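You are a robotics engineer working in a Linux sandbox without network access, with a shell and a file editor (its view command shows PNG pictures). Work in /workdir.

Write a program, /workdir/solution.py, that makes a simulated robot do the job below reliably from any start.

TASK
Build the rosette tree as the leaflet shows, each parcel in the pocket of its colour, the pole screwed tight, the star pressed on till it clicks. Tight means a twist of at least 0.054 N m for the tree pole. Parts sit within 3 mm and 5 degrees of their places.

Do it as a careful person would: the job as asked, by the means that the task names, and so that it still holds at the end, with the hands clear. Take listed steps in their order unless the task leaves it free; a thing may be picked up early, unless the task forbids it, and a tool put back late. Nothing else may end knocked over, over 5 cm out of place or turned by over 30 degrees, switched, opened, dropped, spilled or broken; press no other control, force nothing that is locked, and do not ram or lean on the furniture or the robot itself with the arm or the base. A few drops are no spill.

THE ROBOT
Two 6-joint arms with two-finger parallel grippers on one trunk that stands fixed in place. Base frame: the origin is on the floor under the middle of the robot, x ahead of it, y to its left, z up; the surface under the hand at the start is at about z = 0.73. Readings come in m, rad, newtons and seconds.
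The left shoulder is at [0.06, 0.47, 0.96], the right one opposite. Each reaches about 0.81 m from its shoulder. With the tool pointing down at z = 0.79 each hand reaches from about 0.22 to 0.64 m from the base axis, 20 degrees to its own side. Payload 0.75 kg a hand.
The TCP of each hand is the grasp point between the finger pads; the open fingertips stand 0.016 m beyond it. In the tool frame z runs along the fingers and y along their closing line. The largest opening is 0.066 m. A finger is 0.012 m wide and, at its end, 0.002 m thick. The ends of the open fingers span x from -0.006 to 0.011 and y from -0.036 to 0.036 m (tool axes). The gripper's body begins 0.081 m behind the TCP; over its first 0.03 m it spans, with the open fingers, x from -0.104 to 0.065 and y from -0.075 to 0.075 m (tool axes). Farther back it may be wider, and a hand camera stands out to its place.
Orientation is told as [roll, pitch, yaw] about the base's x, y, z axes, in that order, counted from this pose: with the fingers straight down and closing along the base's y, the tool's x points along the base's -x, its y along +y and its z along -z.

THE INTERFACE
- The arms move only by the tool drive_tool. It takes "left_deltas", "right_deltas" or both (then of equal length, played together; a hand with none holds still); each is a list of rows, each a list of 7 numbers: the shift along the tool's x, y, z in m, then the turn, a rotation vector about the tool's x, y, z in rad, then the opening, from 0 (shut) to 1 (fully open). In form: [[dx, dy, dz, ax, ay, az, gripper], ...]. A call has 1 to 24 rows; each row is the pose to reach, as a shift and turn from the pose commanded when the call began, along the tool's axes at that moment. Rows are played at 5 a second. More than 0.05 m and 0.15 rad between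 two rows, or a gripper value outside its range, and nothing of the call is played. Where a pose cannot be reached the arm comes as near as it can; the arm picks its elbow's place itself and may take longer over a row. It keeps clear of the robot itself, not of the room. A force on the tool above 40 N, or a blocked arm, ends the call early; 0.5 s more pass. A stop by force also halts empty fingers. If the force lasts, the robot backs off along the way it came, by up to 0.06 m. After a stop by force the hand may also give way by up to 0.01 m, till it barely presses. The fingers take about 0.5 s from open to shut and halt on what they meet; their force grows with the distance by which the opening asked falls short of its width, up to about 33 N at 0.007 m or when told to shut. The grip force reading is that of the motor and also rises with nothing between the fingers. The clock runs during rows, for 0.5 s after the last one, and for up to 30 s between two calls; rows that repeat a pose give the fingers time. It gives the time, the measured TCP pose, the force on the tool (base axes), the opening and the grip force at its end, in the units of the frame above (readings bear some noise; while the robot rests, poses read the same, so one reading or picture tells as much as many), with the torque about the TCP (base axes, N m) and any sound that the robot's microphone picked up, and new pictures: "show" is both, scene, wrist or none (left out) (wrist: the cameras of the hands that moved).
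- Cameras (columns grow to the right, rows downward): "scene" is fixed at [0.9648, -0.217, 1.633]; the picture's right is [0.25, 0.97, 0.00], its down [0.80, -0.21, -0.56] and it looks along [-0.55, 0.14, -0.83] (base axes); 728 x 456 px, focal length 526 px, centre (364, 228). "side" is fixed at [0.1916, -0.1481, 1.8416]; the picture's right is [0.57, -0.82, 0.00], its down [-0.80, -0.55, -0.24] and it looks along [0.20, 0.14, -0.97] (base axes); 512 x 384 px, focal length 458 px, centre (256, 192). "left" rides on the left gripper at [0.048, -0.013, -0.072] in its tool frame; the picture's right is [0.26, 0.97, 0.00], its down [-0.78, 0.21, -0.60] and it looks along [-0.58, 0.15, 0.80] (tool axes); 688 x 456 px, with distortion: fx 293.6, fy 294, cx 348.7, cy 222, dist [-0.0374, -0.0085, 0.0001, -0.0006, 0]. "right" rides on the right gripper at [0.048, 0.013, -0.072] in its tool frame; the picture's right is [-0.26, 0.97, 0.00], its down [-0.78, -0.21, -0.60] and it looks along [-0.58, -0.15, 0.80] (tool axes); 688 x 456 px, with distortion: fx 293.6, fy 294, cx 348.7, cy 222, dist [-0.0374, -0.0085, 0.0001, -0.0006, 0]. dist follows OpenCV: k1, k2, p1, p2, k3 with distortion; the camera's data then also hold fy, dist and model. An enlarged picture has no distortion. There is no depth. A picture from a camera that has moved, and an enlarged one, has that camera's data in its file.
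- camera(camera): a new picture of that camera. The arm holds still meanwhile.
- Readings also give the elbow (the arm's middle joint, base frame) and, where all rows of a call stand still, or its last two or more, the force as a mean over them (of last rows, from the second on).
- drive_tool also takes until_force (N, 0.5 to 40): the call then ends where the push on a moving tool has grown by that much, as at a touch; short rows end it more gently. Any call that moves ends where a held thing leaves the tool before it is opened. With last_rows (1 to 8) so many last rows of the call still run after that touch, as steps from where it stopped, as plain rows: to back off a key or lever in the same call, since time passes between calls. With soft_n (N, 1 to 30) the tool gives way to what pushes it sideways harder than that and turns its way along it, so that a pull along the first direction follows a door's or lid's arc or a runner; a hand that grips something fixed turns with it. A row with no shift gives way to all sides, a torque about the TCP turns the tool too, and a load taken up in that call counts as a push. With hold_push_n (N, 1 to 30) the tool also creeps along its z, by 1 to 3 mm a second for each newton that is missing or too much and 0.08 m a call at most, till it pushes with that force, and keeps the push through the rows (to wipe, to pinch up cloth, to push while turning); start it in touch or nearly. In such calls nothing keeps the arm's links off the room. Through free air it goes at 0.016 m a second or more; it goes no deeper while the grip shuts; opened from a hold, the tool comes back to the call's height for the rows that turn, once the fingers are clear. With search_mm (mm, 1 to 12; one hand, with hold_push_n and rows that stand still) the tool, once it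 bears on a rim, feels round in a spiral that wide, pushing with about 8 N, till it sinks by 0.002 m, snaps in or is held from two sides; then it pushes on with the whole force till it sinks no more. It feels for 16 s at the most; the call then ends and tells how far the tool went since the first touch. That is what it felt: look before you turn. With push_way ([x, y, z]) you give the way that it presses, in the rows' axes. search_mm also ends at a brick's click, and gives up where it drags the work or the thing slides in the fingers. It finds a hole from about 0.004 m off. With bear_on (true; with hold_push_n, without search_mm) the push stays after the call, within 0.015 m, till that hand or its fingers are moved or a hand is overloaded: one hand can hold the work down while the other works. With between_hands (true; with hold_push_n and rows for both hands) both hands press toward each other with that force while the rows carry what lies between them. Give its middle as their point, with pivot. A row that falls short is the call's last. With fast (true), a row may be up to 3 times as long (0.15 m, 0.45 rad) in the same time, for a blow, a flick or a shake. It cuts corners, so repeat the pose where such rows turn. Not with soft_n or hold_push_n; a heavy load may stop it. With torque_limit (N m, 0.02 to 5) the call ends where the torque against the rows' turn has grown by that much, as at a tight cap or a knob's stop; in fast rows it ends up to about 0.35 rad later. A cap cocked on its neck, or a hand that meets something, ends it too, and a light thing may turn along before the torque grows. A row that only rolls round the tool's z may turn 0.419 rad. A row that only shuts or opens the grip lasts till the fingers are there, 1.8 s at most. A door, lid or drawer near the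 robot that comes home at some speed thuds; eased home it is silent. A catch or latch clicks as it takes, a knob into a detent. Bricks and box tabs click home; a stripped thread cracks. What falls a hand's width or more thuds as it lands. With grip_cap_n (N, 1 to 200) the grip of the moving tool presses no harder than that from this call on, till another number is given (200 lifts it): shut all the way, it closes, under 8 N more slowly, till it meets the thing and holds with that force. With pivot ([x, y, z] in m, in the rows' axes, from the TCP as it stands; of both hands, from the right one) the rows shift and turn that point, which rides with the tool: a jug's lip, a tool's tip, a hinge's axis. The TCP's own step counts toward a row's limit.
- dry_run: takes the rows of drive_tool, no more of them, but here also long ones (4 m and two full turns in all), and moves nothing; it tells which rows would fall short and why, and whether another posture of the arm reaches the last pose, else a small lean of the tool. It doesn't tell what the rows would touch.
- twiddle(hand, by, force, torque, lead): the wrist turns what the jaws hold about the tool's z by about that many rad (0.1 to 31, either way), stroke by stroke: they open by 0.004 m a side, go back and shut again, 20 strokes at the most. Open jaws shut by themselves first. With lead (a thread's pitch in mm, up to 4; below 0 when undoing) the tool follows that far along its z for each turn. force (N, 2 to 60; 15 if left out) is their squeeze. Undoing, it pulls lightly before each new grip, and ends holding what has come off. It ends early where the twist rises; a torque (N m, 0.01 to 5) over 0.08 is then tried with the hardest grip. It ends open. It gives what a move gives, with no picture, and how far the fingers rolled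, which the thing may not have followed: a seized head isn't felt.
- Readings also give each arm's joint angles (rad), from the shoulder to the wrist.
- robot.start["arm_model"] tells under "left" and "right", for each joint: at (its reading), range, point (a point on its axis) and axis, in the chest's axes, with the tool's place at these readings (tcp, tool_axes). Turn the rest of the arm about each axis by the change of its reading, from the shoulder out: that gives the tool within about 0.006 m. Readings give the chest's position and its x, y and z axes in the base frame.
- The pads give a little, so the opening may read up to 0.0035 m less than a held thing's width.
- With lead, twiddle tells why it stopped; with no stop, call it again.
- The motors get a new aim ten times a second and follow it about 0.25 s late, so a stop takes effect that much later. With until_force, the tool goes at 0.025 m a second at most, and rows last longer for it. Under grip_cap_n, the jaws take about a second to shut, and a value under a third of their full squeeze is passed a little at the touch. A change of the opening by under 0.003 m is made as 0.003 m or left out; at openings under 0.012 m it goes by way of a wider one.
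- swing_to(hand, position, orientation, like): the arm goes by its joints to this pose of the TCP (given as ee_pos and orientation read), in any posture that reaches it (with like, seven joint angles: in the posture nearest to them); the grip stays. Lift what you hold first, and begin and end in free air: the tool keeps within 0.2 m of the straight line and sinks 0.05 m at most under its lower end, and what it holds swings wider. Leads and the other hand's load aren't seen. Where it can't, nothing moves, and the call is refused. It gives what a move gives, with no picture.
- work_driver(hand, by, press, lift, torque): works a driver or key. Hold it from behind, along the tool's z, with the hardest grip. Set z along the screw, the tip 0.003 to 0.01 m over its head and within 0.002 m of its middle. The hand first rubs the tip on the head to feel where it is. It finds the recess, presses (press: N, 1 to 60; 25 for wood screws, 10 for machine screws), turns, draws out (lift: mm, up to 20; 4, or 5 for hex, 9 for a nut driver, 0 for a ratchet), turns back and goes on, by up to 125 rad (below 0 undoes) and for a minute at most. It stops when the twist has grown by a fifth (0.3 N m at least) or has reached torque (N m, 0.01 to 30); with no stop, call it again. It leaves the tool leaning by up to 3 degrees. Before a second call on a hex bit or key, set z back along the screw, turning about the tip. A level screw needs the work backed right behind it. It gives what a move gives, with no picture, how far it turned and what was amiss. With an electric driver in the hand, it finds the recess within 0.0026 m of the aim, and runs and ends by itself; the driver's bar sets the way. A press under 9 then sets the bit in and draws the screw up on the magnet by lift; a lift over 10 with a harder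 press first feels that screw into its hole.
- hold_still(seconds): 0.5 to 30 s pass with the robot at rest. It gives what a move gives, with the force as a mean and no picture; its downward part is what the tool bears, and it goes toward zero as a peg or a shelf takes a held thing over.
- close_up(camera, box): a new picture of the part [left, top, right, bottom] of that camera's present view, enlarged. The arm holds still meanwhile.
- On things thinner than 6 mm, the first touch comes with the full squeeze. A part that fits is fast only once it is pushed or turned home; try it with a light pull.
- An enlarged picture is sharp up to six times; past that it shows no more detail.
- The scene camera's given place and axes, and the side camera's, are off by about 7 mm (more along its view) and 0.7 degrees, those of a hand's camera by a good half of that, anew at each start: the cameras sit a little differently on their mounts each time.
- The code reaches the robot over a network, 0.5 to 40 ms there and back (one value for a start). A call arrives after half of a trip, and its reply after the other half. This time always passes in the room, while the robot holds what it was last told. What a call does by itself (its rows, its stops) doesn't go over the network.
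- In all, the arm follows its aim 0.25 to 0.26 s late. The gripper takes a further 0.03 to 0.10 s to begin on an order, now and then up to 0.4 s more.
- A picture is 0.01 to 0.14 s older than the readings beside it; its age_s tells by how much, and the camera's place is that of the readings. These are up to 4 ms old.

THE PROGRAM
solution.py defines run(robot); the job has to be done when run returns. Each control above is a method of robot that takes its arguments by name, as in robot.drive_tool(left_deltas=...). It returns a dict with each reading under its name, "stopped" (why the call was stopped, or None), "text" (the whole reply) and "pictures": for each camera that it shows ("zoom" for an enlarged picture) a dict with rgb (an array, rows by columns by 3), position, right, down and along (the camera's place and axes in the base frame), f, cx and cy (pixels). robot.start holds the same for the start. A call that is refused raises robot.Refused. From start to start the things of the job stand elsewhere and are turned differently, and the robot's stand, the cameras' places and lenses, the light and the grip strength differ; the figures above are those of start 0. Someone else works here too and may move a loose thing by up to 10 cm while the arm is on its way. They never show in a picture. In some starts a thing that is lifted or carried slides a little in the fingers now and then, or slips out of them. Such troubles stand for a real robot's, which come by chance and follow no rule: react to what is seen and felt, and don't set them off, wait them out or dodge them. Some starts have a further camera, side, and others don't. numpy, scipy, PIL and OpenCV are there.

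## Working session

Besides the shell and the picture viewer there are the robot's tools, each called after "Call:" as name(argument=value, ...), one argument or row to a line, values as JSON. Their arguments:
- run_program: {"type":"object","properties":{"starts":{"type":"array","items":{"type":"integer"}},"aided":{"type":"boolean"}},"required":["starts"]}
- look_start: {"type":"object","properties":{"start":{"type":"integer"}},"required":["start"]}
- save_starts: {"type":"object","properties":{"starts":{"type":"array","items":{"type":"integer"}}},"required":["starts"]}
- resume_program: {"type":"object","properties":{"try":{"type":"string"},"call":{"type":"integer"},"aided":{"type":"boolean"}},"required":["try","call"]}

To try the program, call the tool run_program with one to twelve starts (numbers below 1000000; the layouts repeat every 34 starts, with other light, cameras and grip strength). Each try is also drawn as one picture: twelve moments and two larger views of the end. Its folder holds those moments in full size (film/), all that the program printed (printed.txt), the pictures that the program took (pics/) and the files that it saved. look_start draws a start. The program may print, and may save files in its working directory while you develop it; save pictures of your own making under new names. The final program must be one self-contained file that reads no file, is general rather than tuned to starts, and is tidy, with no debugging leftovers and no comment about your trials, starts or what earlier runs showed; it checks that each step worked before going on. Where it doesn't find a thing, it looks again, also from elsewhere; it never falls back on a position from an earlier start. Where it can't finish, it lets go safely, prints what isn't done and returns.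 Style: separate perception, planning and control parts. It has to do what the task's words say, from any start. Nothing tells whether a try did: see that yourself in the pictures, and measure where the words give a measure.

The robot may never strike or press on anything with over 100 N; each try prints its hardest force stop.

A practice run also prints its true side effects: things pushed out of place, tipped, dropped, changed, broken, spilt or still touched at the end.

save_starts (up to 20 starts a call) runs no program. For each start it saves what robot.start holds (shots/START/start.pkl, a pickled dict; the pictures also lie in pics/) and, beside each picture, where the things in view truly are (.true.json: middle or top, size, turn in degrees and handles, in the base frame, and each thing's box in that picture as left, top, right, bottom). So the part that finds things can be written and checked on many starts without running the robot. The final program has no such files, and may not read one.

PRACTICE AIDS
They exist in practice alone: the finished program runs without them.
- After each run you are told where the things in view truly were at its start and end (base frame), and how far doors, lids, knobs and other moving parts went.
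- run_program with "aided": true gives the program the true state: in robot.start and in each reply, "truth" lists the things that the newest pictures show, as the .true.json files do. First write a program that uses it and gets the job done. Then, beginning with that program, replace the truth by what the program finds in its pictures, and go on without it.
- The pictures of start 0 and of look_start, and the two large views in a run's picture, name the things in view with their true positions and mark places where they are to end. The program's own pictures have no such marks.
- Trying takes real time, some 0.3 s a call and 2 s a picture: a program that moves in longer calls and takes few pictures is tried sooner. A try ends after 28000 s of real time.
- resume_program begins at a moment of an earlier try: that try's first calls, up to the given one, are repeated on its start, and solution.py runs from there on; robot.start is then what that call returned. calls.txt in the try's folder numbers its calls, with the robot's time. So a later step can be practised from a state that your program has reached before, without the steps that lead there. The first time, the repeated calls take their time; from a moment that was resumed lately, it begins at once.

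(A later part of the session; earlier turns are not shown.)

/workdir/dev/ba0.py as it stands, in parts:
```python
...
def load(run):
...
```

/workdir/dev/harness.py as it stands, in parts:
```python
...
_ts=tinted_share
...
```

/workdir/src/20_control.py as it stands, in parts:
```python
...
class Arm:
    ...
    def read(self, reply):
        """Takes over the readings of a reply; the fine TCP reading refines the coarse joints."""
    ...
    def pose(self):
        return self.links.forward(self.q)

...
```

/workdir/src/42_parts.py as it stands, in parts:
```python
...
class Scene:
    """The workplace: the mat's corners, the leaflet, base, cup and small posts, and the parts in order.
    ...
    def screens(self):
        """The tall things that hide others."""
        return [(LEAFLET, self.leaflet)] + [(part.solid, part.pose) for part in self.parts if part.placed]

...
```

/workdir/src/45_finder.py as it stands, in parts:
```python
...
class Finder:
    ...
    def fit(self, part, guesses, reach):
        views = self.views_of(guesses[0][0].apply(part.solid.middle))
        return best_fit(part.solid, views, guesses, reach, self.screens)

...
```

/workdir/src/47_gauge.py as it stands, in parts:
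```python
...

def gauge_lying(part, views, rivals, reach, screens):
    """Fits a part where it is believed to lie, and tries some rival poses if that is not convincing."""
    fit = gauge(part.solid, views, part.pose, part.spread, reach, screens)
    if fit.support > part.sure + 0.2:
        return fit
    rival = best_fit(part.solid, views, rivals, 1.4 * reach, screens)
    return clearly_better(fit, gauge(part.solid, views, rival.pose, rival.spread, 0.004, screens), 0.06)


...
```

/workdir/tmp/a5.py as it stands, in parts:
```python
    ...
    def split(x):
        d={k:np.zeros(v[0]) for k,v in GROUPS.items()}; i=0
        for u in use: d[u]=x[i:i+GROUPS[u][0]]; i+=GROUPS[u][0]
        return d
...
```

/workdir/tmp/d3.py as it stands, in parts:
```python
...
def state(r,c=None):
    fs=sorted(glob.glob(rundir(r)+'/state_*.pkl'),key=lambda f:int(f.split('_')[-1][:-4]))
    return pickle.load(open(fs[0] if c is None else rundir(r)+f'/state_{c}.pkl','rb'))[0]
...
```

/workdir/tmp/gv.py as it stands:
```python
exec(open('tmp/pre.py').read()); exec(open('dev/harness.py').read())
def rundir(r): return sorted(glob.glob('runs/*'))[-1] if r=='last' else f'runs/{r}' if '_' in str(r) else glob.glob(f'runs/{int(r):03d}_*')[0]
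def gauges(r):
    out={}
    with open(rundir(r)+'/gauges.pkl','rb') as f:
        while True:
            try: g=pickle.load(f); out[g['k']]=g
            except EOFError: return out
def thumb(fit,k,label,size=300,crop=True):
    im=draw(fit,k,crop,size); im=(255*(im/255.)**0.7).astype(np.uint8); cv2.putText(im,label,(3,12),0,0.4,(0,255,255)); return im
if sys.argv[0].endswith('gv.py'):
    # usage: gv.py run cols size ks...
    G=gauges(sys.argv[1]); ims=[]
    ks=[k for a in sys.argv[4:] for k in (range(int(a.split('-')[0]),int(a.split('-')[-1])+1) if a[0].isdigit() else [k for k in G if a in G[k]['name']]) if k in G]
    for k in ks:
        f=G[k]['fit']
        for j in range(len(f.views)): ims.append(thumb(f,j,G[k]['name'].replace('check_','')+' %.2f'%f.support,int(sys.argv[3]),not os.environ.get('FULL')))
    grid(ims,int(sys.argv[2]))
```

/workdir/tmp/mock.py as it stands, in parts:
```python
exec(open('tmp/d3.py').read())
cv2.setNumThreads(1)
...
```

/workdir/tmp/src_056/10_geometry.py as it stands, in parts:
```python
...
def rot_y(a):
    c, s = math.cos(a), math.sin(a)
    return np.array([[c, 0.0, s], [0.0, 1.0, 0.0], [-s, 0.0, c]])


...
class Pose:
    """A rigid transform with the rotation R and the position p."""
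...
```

View /workdir/tmp/a.png

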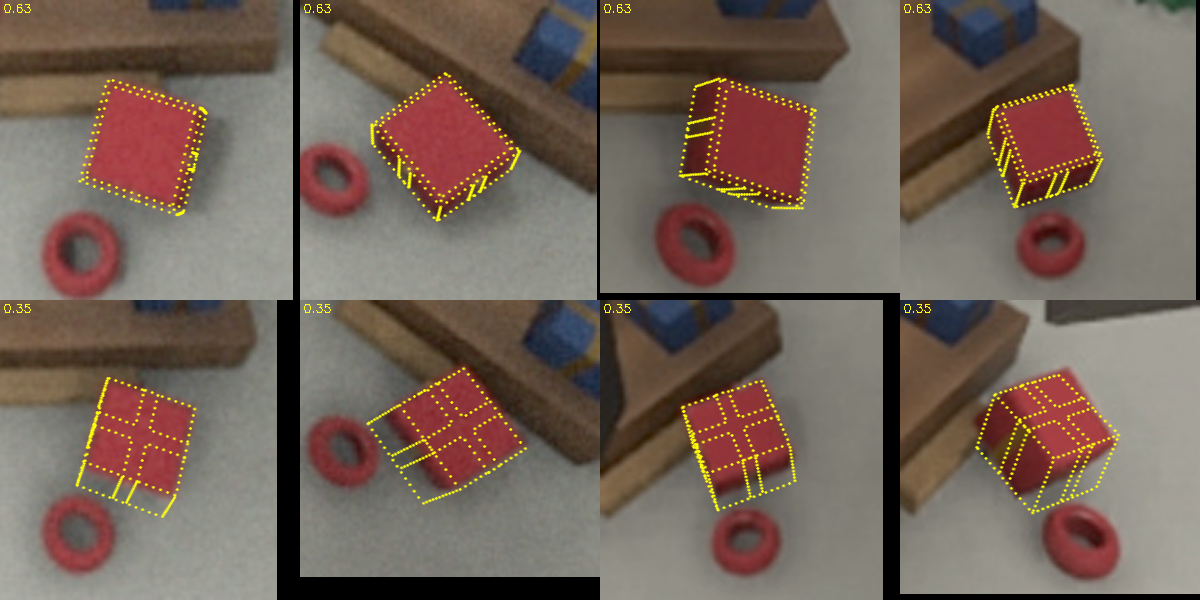

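```bash
cd /workdir && cat > tmp/cs.py <<'E'
exec(open('tmp/d3.py').read())
import copy
PARTS={p.name:p for p in Scene().parts}
def shares(part,fit,pose,casts):
    out=[]
    for k in range(len(fit.views)):
        f=copy.copy(fit); f.pose=pose; f.views=fit.views[k:k+1]; f.screens=fit.screens[k:k+1]; out.append(_ts(part,f,casts))
    return np.array(out)
rows=[]
for r in sys.argv[1:]:
    b=state(r); G=gauges(r)
    for k,g in G.items():
        if g['f']!='gauge_lying' or 'rosette' not in g['name']: continue
        name=g['name'].split()[-1].replace('_',' '); part=PARTS[name]; f=g['fit']
        if f.support<part.sure: continue
        a,c=shares(part,f,f.pose,b.casts),shares(part,f,f.pose@Pose(rot_y(np.pi),[0,0,-0.015]),b.casts)
        if a.min()>part.tinted: rows.append((r,k,name,f.support,a,c,f.pose.p))
pickle.dump(rows,open('tmp/cf_%s.pkl'%sys.argv[1],'wb'))
E
(OMP_NUM_THREADS=1 python3 tmp/cs.py 055_start70 055_start71 055_start76 055_start77 060_start138 060_start145 054_start6 061_start140 061_start147 > tmp/o1.txt 2>&1 &  OMP_NUM_THREADS=1 python3 tmp/cs.py 055_start81 055_start83 055_start84 055_start85 055_start87 060_start150 060_start153 054_start7 054_start18 061_start154 > tmp/o2.txt 2>&1; wait); cat tmp/o1.txt tmp/o2.txt | tail
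cat > tmp/t.py <<'E'
import pickle,glob,numpy as np,collections
rows=sum([pickle.load(open(f,'rb')) for f in glob.glob('tmp/cf_*.pkl')],[])
bad=lambda r:(r[0],)in[] or (r[0]=='061_start140' and r[1]>173) or (r[0]=='061_start147' and r[1]>209) or (r[0]=='061_start154' and r[1]>200)
key=lambda r:(r[5]-r[4]).mean()
for r in sorted(filter(bad,rows),key=key): print('UD',r[0][-3:],r[1],r[2][:6],r[4].round(2),r[5].round(2))
print(len(rows))
for r in sorted([r for r in rows if not bad(r)],key=key)[::-1][:22]: print('ok',r[0][-3:],r[1],r[2][:6],r[4].round(2),r[5].round(2),(r[6]*1e3).round())
E
python3 tmp/t.py
```

```text
UD 140 198 small  [0.84] [0.6]
UD 154 203 small  [0.75 0.8 ] [0.57 0.54]
UD 140 178 small  [0.79] [0.57]
UD 140 174 small  [0.81] [0.6]
UD 154 201 small  [0.79] [0.58]
UD 154 207 small  [0.78] [0.59]
UD 140 190 small  [0.78] [0.6]
UD 154 213 small  [0.76] [0.59]
UD 140 182 small  [0.76] [0.59]
UD 154 202 small  [0.75] [0.59]
UD 140 175 small  [0.8  0.62] [0.6  0.52]
UD 154 208 small  [0.75] [0.6]
UD 154 206 small  [0.77] [0.63]
UD 154 205 small  [0.71] [0.57]
UD 147 210 tiny g [0.58] [0.45]
UD 140 194 small  [0.78] [0.65]
UD 154 214 small  [0.71] [0.6]
UD 154 215 small  [0.73] [0.62]
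UD 140 186 small  [0.7] [0.6]
UD 154 209 small  [0.73] [0.64]
UD 154 210 small  [0.7] [0.62]
UD 154 211 small  [0.89] [0.84]
UD 154 204 small  [0.64] [0.6]
UD 154 212 small  [0.79] [0.77]
UD 147 222 tiny g [0.4] [0.42]
UD 147 212 tiny g [0.26 0.26] [0.36 0.3 ]
UD 147 211 tiny g [0.26] [0.38]
419
ok t18 172 little [0.92] [0.94] [430. 443. 750.]
ok t87 162 little [0.91] [0.93] [473. 359. 753.]
ok t71 171 little [0.9] [0.9] [418. 359. 755.]
ok 147 139 medium [0.91] [0.9] [437. 379. 757.]
ok t85 94 huge c [0.96] [0.95] [ 637. -450.  762.]
ok rt6 170 little [0.93] [0.91] [463. 222. 755.]
ok t81 142 medium [0.92] [0.9] [ 524. -106.  902.]
ok rt6 89 huge c [0.96] [0.93] [ 512. -472.  759.]
ok t18 173 little [0.92 0.93] [0.94 0.86] [430. 443. 750.]
ok t18 92 huge c [0.93] [0.9] [ 631. -306.  761.]
ok 153 110 huge c [0.96] [0.93] [ 640. -453.  762.]
ok 153 172 medium [0.94] [0.91] [ 521. -119.  902.]
ok 147 140 medium [0.91 0.91] [0.91 0.84] [437. 379. 757.]
ok t87 163 little [0.91 0.92] [0.93 0.82] [473. 359. 753.]
ok 145 202 little [0.89] [0.85] [478. -56. 948.]
ok rt6 90 huge c [0.95 0.9 ] [0.94 0.82] [ 512. -473.  759.]
ok t71 143 medium [0.91] [0.86] [525.  -9. 898.]
ok t70 147 medium [0.88] [0.82] [524.  -8. 898.]
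ok t83 175 little [0.91] [0.85] [441. 296. 757.]
ok 138 100 huge c [0.92] [0.87] [ 605. -335.  758.]
ok t87 83 huge c [0.94] [0.89] [ 635. -331.  759.]
ok 154 131 huge c [0.94] [0.88] [ 630. -307.  761.]
```

```bash
cd /workdir && wc -l src/* && cat dev/build.sh && ls runs | tail -20
```

```text
    18 src/00_header.py
   147 src/10_geometry.py
   192 src/15_shapes.py
   288 src/20_control.py
   140 src/30_views.py
   139 src/35_fit.py
   189 src/40_map.py
   285 src/42_parts.py
   206 src/45_finder.py
   155 src/47_gauge.py
   126 src/50_plan.py
    72 src/52_sights.py
   198 src/55_choose.py
   176 src/60_crew.py
   452 src/65_build.py
  2783 total
#!/bin/bash
# usage: build.sh [dev files...]
cd /workdir
python3 - "$@" <<'P'
import glob,sys
parts=[open(f).read().strip('\n') for f in sorted(glob.glob('src/*.py'))]
if len(sys.argv)>1: parts+=[open('dev/devtools.py').read()]+[open(f).read() for f in sys.argv[1:]]
open('solution.py','w').write('\n\n\n'.join(parts)+'\n')
P
python3 -m py_compile solution.py
055_start81
055_start83
055_start84
055_start85
055_start87
056_start104
056_start107
056_start110
056_start113
057_start73
058_start71
059_start71
060_start138
060_start145
060_start150
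060_start153
061_start140
061_start147
061_start152
061_start154
```

```bash
cd /workdir && cat src/00_header.py src/20_control.py
```

```text
"""Builds the rosette tree: parcels, pole, trunk, rosettes with beads between them, and the star."""

import collections
import contextlib
import copy
import functools
import itertools
import math

import cv2
import numpy as np
from scipy.ndimage import map_coordinates, uniform_filter
from scipy.sparse.csgraph import dijkstra
from scipy.spatial.transform import Rotation

FULL_OPENING, HARDEST_GRIP = 0.066, 200
TABLE, MAT = 0.730, 0.739
SAFE_TWIST, PAD_FRICTION = 1.5 * 0.054, 0.35
# =============================================================================================
# Control
# =============================================================================================

class Trouble(Exception):
    """A step did not go as planned."""


class Missing(Trouble):
    """A part is not where it was believed to be."""


class Askew(Trouble):
    """A part does not sit in the hand as it was believed to."""


class Arm:
    """Moves one arm to true poses, making up for its encoder offsets, sag and friction.

    `motor` holds the joint angles as the motors read them, `q` the true ones. `part` is what the
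    hand holds and `hold` that part's pose in the tool's frame. `mate` is the other arm. While a part
    is giving trouble, `visits` and `tries` list the places it has looked from and the grasps it has tried.
    """

    ROW_SHIFT, ROW_TURN, ROW_JOINT = 0.04, 0.13, 0.2
    AT_REST = np.array([3, 3, 3, 8, 8, 8]) * 1e-4
    STIFFNESS = np.array([58, 300, 380, 60, 60, 20])

    def __init__(self, robot, side):
        self.robot, self.side = robot, side
        self.links = Linkage(robot.start["arm_model"][side], robot.start["chest position"])
        self.offsets, self.lens_error = np.zeros(6), Pose()
        self.learned_lag = {1: np.zeros(6), -1: np.zeros(6)}
        self.opening, self.sounds, self.visits, self.tries, self.rested = FULL_OPENING, [], [], [], False
        self.part = self.hold = self.mate = self.reply = None
        self.read(robot.start)
        self.aim, self.aim_joints = self.links.forward(self.motor), self.motor.copy()
        self.lens = View(robot.start["pictures"][side], side)
        self.mount = self.aim.inverse() @ self.lens.read
        self.body = hand_body(side)
        self.body_points = self.body.cloud(0.012)

    # ----- readings

    def read(self, reply):
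        """Takes over the readings of a reply; the fine TCP reading refines the coarse joints."""
        def own(name):
            return reply[f"{self.side}_{name}"]
        coarse = self.links.from_readings(own("joint angles"))
        model = self.links.forward(coarse)
        axes = Rotation.from_euler("xyz", own("orientation")).as_matrix() @ TOOL_DOWN
        miss = np.r_[own("ee_pos") - model.p, rot_log(axes @ model.R.T)]
        weights = 1 / np.array([1e-4] * 3 + [1.2e-3] * 3)
        J = self.links.jacobian(coarse) * weights[:, None]
        self.motor = coarse + np.linalg.solve(J.T @ J + np.eye(6) / 7e-4 ** 2, J.T @ (miss * weights))
        self.width, self.squeeze, self.force = own("grip_width"), own("grasp_force"), np.array(own("force"))

    def note(self, reply):
        """Takes over the reply to a move of this arm; the other one has crept meanwhile."""
        self.read(reply)
        self.mate.read(reply)
        self.sounds += [line for line in reply["text"].splitlines() if line.startswith("heard")]
        self.reply, self.rested = reply, False

    @property
    def q(self):
        return self.motor + self.offsets

    @property
    def pose(self):
        return self.links.forward(self.q)

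    @property
    def hand(self):
        """The fingers and the hand's body, each with its pose."""
        return [(fingers(self.width), self.pose), (self.body, self.pose)]

    def lag(self, q, way):
        """How far each joint stands from its command while it turns in the direction `way`."""
        _, _, tool, axes = self.links.chain(q)
        upper, fore = math.sin(q[1] + 0.2), math.sin(q[1] + q[2])
        _, hand, _, roll, pitch, _ = axes @ np.cross(UP, tool.R[:, 2])
        rising = np.array([-3.2, -3.3 + 8 * upper + 1.1 * fore + 3.5 * hand, -4.5 + 4.2 * fore + 1.7 * hand,
                           -3.5 + 4.9 * roll - 1.1 * abs(roll), -4.5 + 4.9 * pitch - 1.1 * abs(pitch), -4.5])
        falling = np.array([2.4, 5.6 + 28.8 * upper + 21.5 * fore + 4.9 * hand, 14 * fore - 1.9 * hand,
                            4.5 + 4.9 * roll + 1.1 * abs(roll), 2.8 + 4.9 * pitch + 1.1 * abs(pitch), 3.0])
        return ((rising / 1000 + self.learned_lag[1]) * (1 + way)
                + (falling / 1000 + self.learned_lag[-1]) * (1 - way)) / 2

    # ----- moves

    def deltas(self, poses):
        """The argument of drive_tool that commands some poses."""
        steps = [self.aim.inverse() @ pose for pose in poses]
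        rows = np.array([[*step.p, *rot_log(step.R), self.opening / FULL_OPENING] for step in steps])
        return {f"{self.side}_deltas": rows.tolist()}

    def play(self, commands, **options):
        """Plays motor commands, one a row, in as few calls as the row limits allow."""
        rows, last = [], self.aim
        for command in commands:
            pose = self.links.forward(command)
            shift, turn = last.gap(pose)
            parts = int(max(shift / 0.049, turn / 0.147)) + 1
            rows += [last.towards(pose, k / parts) for k in range(1, parts)] + [pose]
            last = pose
        for first in range(0, len(rows), 24):
            batch = rows[first:first + 24]
            try:
                self.note(self.robot.drive_tool(**self.deltas(batch), **options))
            except self.robot.Refused as refusal:
                raise Trouble(f"a move of the {self.side} arm was refused: {refusal}") from None
            self.aim = batch[-1]
            if self.interrupted():
                gaps = [np.abs(command - self.aim_joints).max() for command in commands]
                return self.play(commands[np.argmin(gaps):], **options)
        self.aim_joints = np.array(commands[-1])

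    def aim_at(self, q):
        """Goes by the joints to true angles, after which the command is known exactly; False if refused."""
        command = q - self.offsets - self.lag(q, np.clip((q - self.q) / 0.01, -1, 1))
        pose = self.links.forward(command)
        angles = Rotation.from_matrix(pose.R @ TOOL_DOWN).as_euler("xyz")
        try:
            self.note(self.robot.swing_to(hand=self.side, position=pose.p.tolist(), orientation=angles.tolist(),
                                          like=self.links.to_readings(command)))
        except self.robot.Refused:
            return False
        self.aim, self.aim_joints = pose, command
        return True

    def halt(self):
        """Commands the place where the arm stands."""
        if not self.aim_at(self.q) or self.reply["stopped"]:
            self.aim, self.aim_joints = self.links.forward(self.motor), self.motor

    def check_load(self):
        if self.part and self.width < self.part.slimmest:
            part, self.part = self.part, None
            raise Missing(f"the {part.name} is not in the hand")

    def interrupted(self):
        """Whether the last move ended early on a false alarm; a real cause is raised."""
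        stop = self.reply["stopped"] or "out of reach" * ("out of reach" in self.reply["text"])
        if stop:
            self.halt()
        self.check_load()
        if stop and "left the tool" not in stop:
            raise Trouble(f"the {self.side} arm did not get there: {stop}")
        return bool(stop)

    def swing(self, q):
        """Goes by the joints to true angles, in shorter legs where the long one is refused."""
        if not self.aim_at(q):
            if np.abs(q - self.q).max() < 0.1:
                raise Trouble(f"the {self.side} arm cannot swing there")
            self.swing((self.q + q) / 2)
            self.swing(q)
        elif self.interrupted():
            self.swing(q)

    def path(self, poses):
        """The true joint angles from here through some poses."""
        path = [self.q]
        for pose in poses:
            path.append(self.links.inverse(pose, path[-1]))
            if path[-1] is None:
                raise Trouble(f"a pose is out of the {self.side} arm's reach")
        return path

    def leading(self, path):
        """The motor commands for a path of true angles that begins here; they lead each joint by its friction."""
        return [q - self.offsets - self.lag(q, np.clip((q - before) / self.AT_REST / 2, -1, 1))
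                for before, q in zip(path, path[1:])]

    def through(self, poses, pace=1.0):
        """Goes through some poses in even rows."""
        points = [self.q]
        for target in self.path(poses)[1:]:
            start = points[-1]
            probes = [self.links.forward(start + (target - start) * k / 4) for k in range(5)]
            shift, turn = 4 * np.max([a.gap(b) for a, b in zip(probes, probes[1:])], axis=0)
            size = max(shift / self.ROW_SHIFT, turn / self.ROW_TURN, np.abs(target - start).max() / self.ROW_JOINT)
            count = int(size / pace) + 1
            points += [start + (target - start) * k / count for k in range(1, count + 1)]
        commands = self.leading(points)
        self.play(commands + commands[-1:])

    def turn_with_mate(self, centres, angle):
        """Takes both hands at once round an upright axis, which each knows by a point of its own."""
        turns = [rot_z(angle * share) for share in np.linspace(0, 1, int(abs(angle) / 0.09) + 2)[1:]]
        ours, theirs = (arm.leading(arm.path(arm.pose.turned(turn, centres[arm]) for turn in turns))
                        for arm in (self, self.mate))
        rows = [self.mate.links.forward(command) for command in theirs]
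        try:
            self.play(ours, **self.mate.deltas(rows))
        except Trouble:
            self.mate.halt()
            raise
        self.mate.aim, self.mate.aim_joints, self.mate.rested = rows[-1], theirs[-1], False

    def line(self, goal, pace):
        """Goes straight to a pose."""
        start = self.pose
        shift, turn = start.gap(goal)
        count = int(max(shift / 0.02, turn / 0.1)) + 1
        self.through([start.towards(goal, k / count) for k in range(1, count + 1)], pace)

    def nudge(self, goal, point=np.zeros(3), floor=-np.inf):
        """One short step to a pose near by; gives by how much a point of the tool's frame misses.

        While the point stays over the height `floor`, it is in free air, and the joints' lag is learned.
        """
        now, scale = self.pose, np.array([1, 1, 1, 0.06, 0.06, 0.06])
        miss = np.r_[goal.apply(point) - now.apply(point), rot_log(goal.R @ now.R.T)]
        J = self.links.jacobian(self.q)
        J[:3] += np.cross(J[3:].T, now.R @ point).T
        J *= scale[:, None]
        step = np.linalg.solve(J.T @ J + 0.012 ** 2 * np.eye(6), J.T @ (miss * scale))
        way = np.sign(step) * (np.abs(step) > self.AT_REST)
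        target = self.motor + step * np.abs(way)
        self.play([target - self.lag(self.q, way)] * 2)
        free = self.pose.apply(point)[2] > floor
        for sense, learned in self.learned_lag.items():
            learned[:3] += (0.5 * free * np.clip(self.motor - target, -0.008, 0.008) * (way == sense))[:3]
        return self.pose.apply(point) - goal.apply(point)

    def home_in(self, goal, point=np.zeros(3), lead=0.003 * UP, tolerance=0.0006):
        """Comes to a pose in shrinking steps from one side, until it is there within the tolerance."""
        for share in (1, 0.4, 0, 0, 0, 0, 0):
            miss = self.nudge(goal.shifted(share * lead), point)
            if not share and np.linalg.norm(miss * [1, 1, 0.6]) < tolerance:
                break

    def edge_to(self, goal, point, rim):
        """Steps down until it is in line with a pose, whether or not a rim at some height holds the point up."""
        floor = rim + 0.0012
        for count in range(6):
            miss = self.nudge(goal, point, floor)
            if np.linalg.norm(miss[:2]) < 0.0007 or (count >= 2 and self.pose.apply(point)[2] < floor):
                break
            goal = goal.shifted(min(miss[2], 0) * UP)

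    def press(self, rest, force):
        """Bears down with a force from the motor angles at which it rests on something."""
        J = self.links.jacobian(self.q)
        way = -np.sign(J[2]) * (np.abs(J[2]) > 0.02)
        self.play([rest - self.lag(self.q, way) - force * J[2] / self.STIFFNESS] * 2)

    def relax(self):
        """Takes the strain out of the joints, so that they creep less."""
        self.play([self.motor - self.lag(self.q, 0)])
        self.rested = True

    def grip(self, opening, rows=3, **options):
        """Sets the fingers' opening, in metres, and waits for them."""
        self.opening = opening
        self.play([self.aim_joints] * rows, **options)

    # ----- the hand's camera

    def true_camera(self, view):
        """Where the camera truly was when it took a picture."""
        mount = self.links.forward(view.motor).inverse() @ view.read
        return self.links.forward(view.motor + self.offsets) @ self.lens_error @ mount

    def camera_at(self, tool):
        """The hand's camera as it stands, or would stand, with the tool at a pose."""
        self.lens.pose = tool @ self.lens_error @ self.mount
        return self.lens

    def look(self, point=None, radius=None):
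        """Takes a picture at rest, enlarged to a radius round a point if those are given."""
        if not self.rested:
            self.relax()
        if point is None:
            reply = self.robot.camera(camera=self.side)
        else:
            lens = self.camera_at(self.pose)
            size = np.array(lens.size)
            zoom = np.clip(size[1] / 2 / lens.K[0, 0] * np.linalg.norm(point - lens.pose.p) / radius, 1, 6)
            corner = np.clip(lens.project(point) - size / zoom / 2, 0, size - size / zoom)
            reply = self.robot.close_up(camera=self.side, box=np.r_[corner, corner + size / zoom].astype(int).tolist())
        view = View(reply["pictures"][self.side if point is None else "zoom"], self.side)
        view.motor, view.tool, view.width = self.motor, self.pose, self.width
        view.pose = self.true_camera(view)
        view.screens = [(fingers(self.width), view.tool)]
        return view
```

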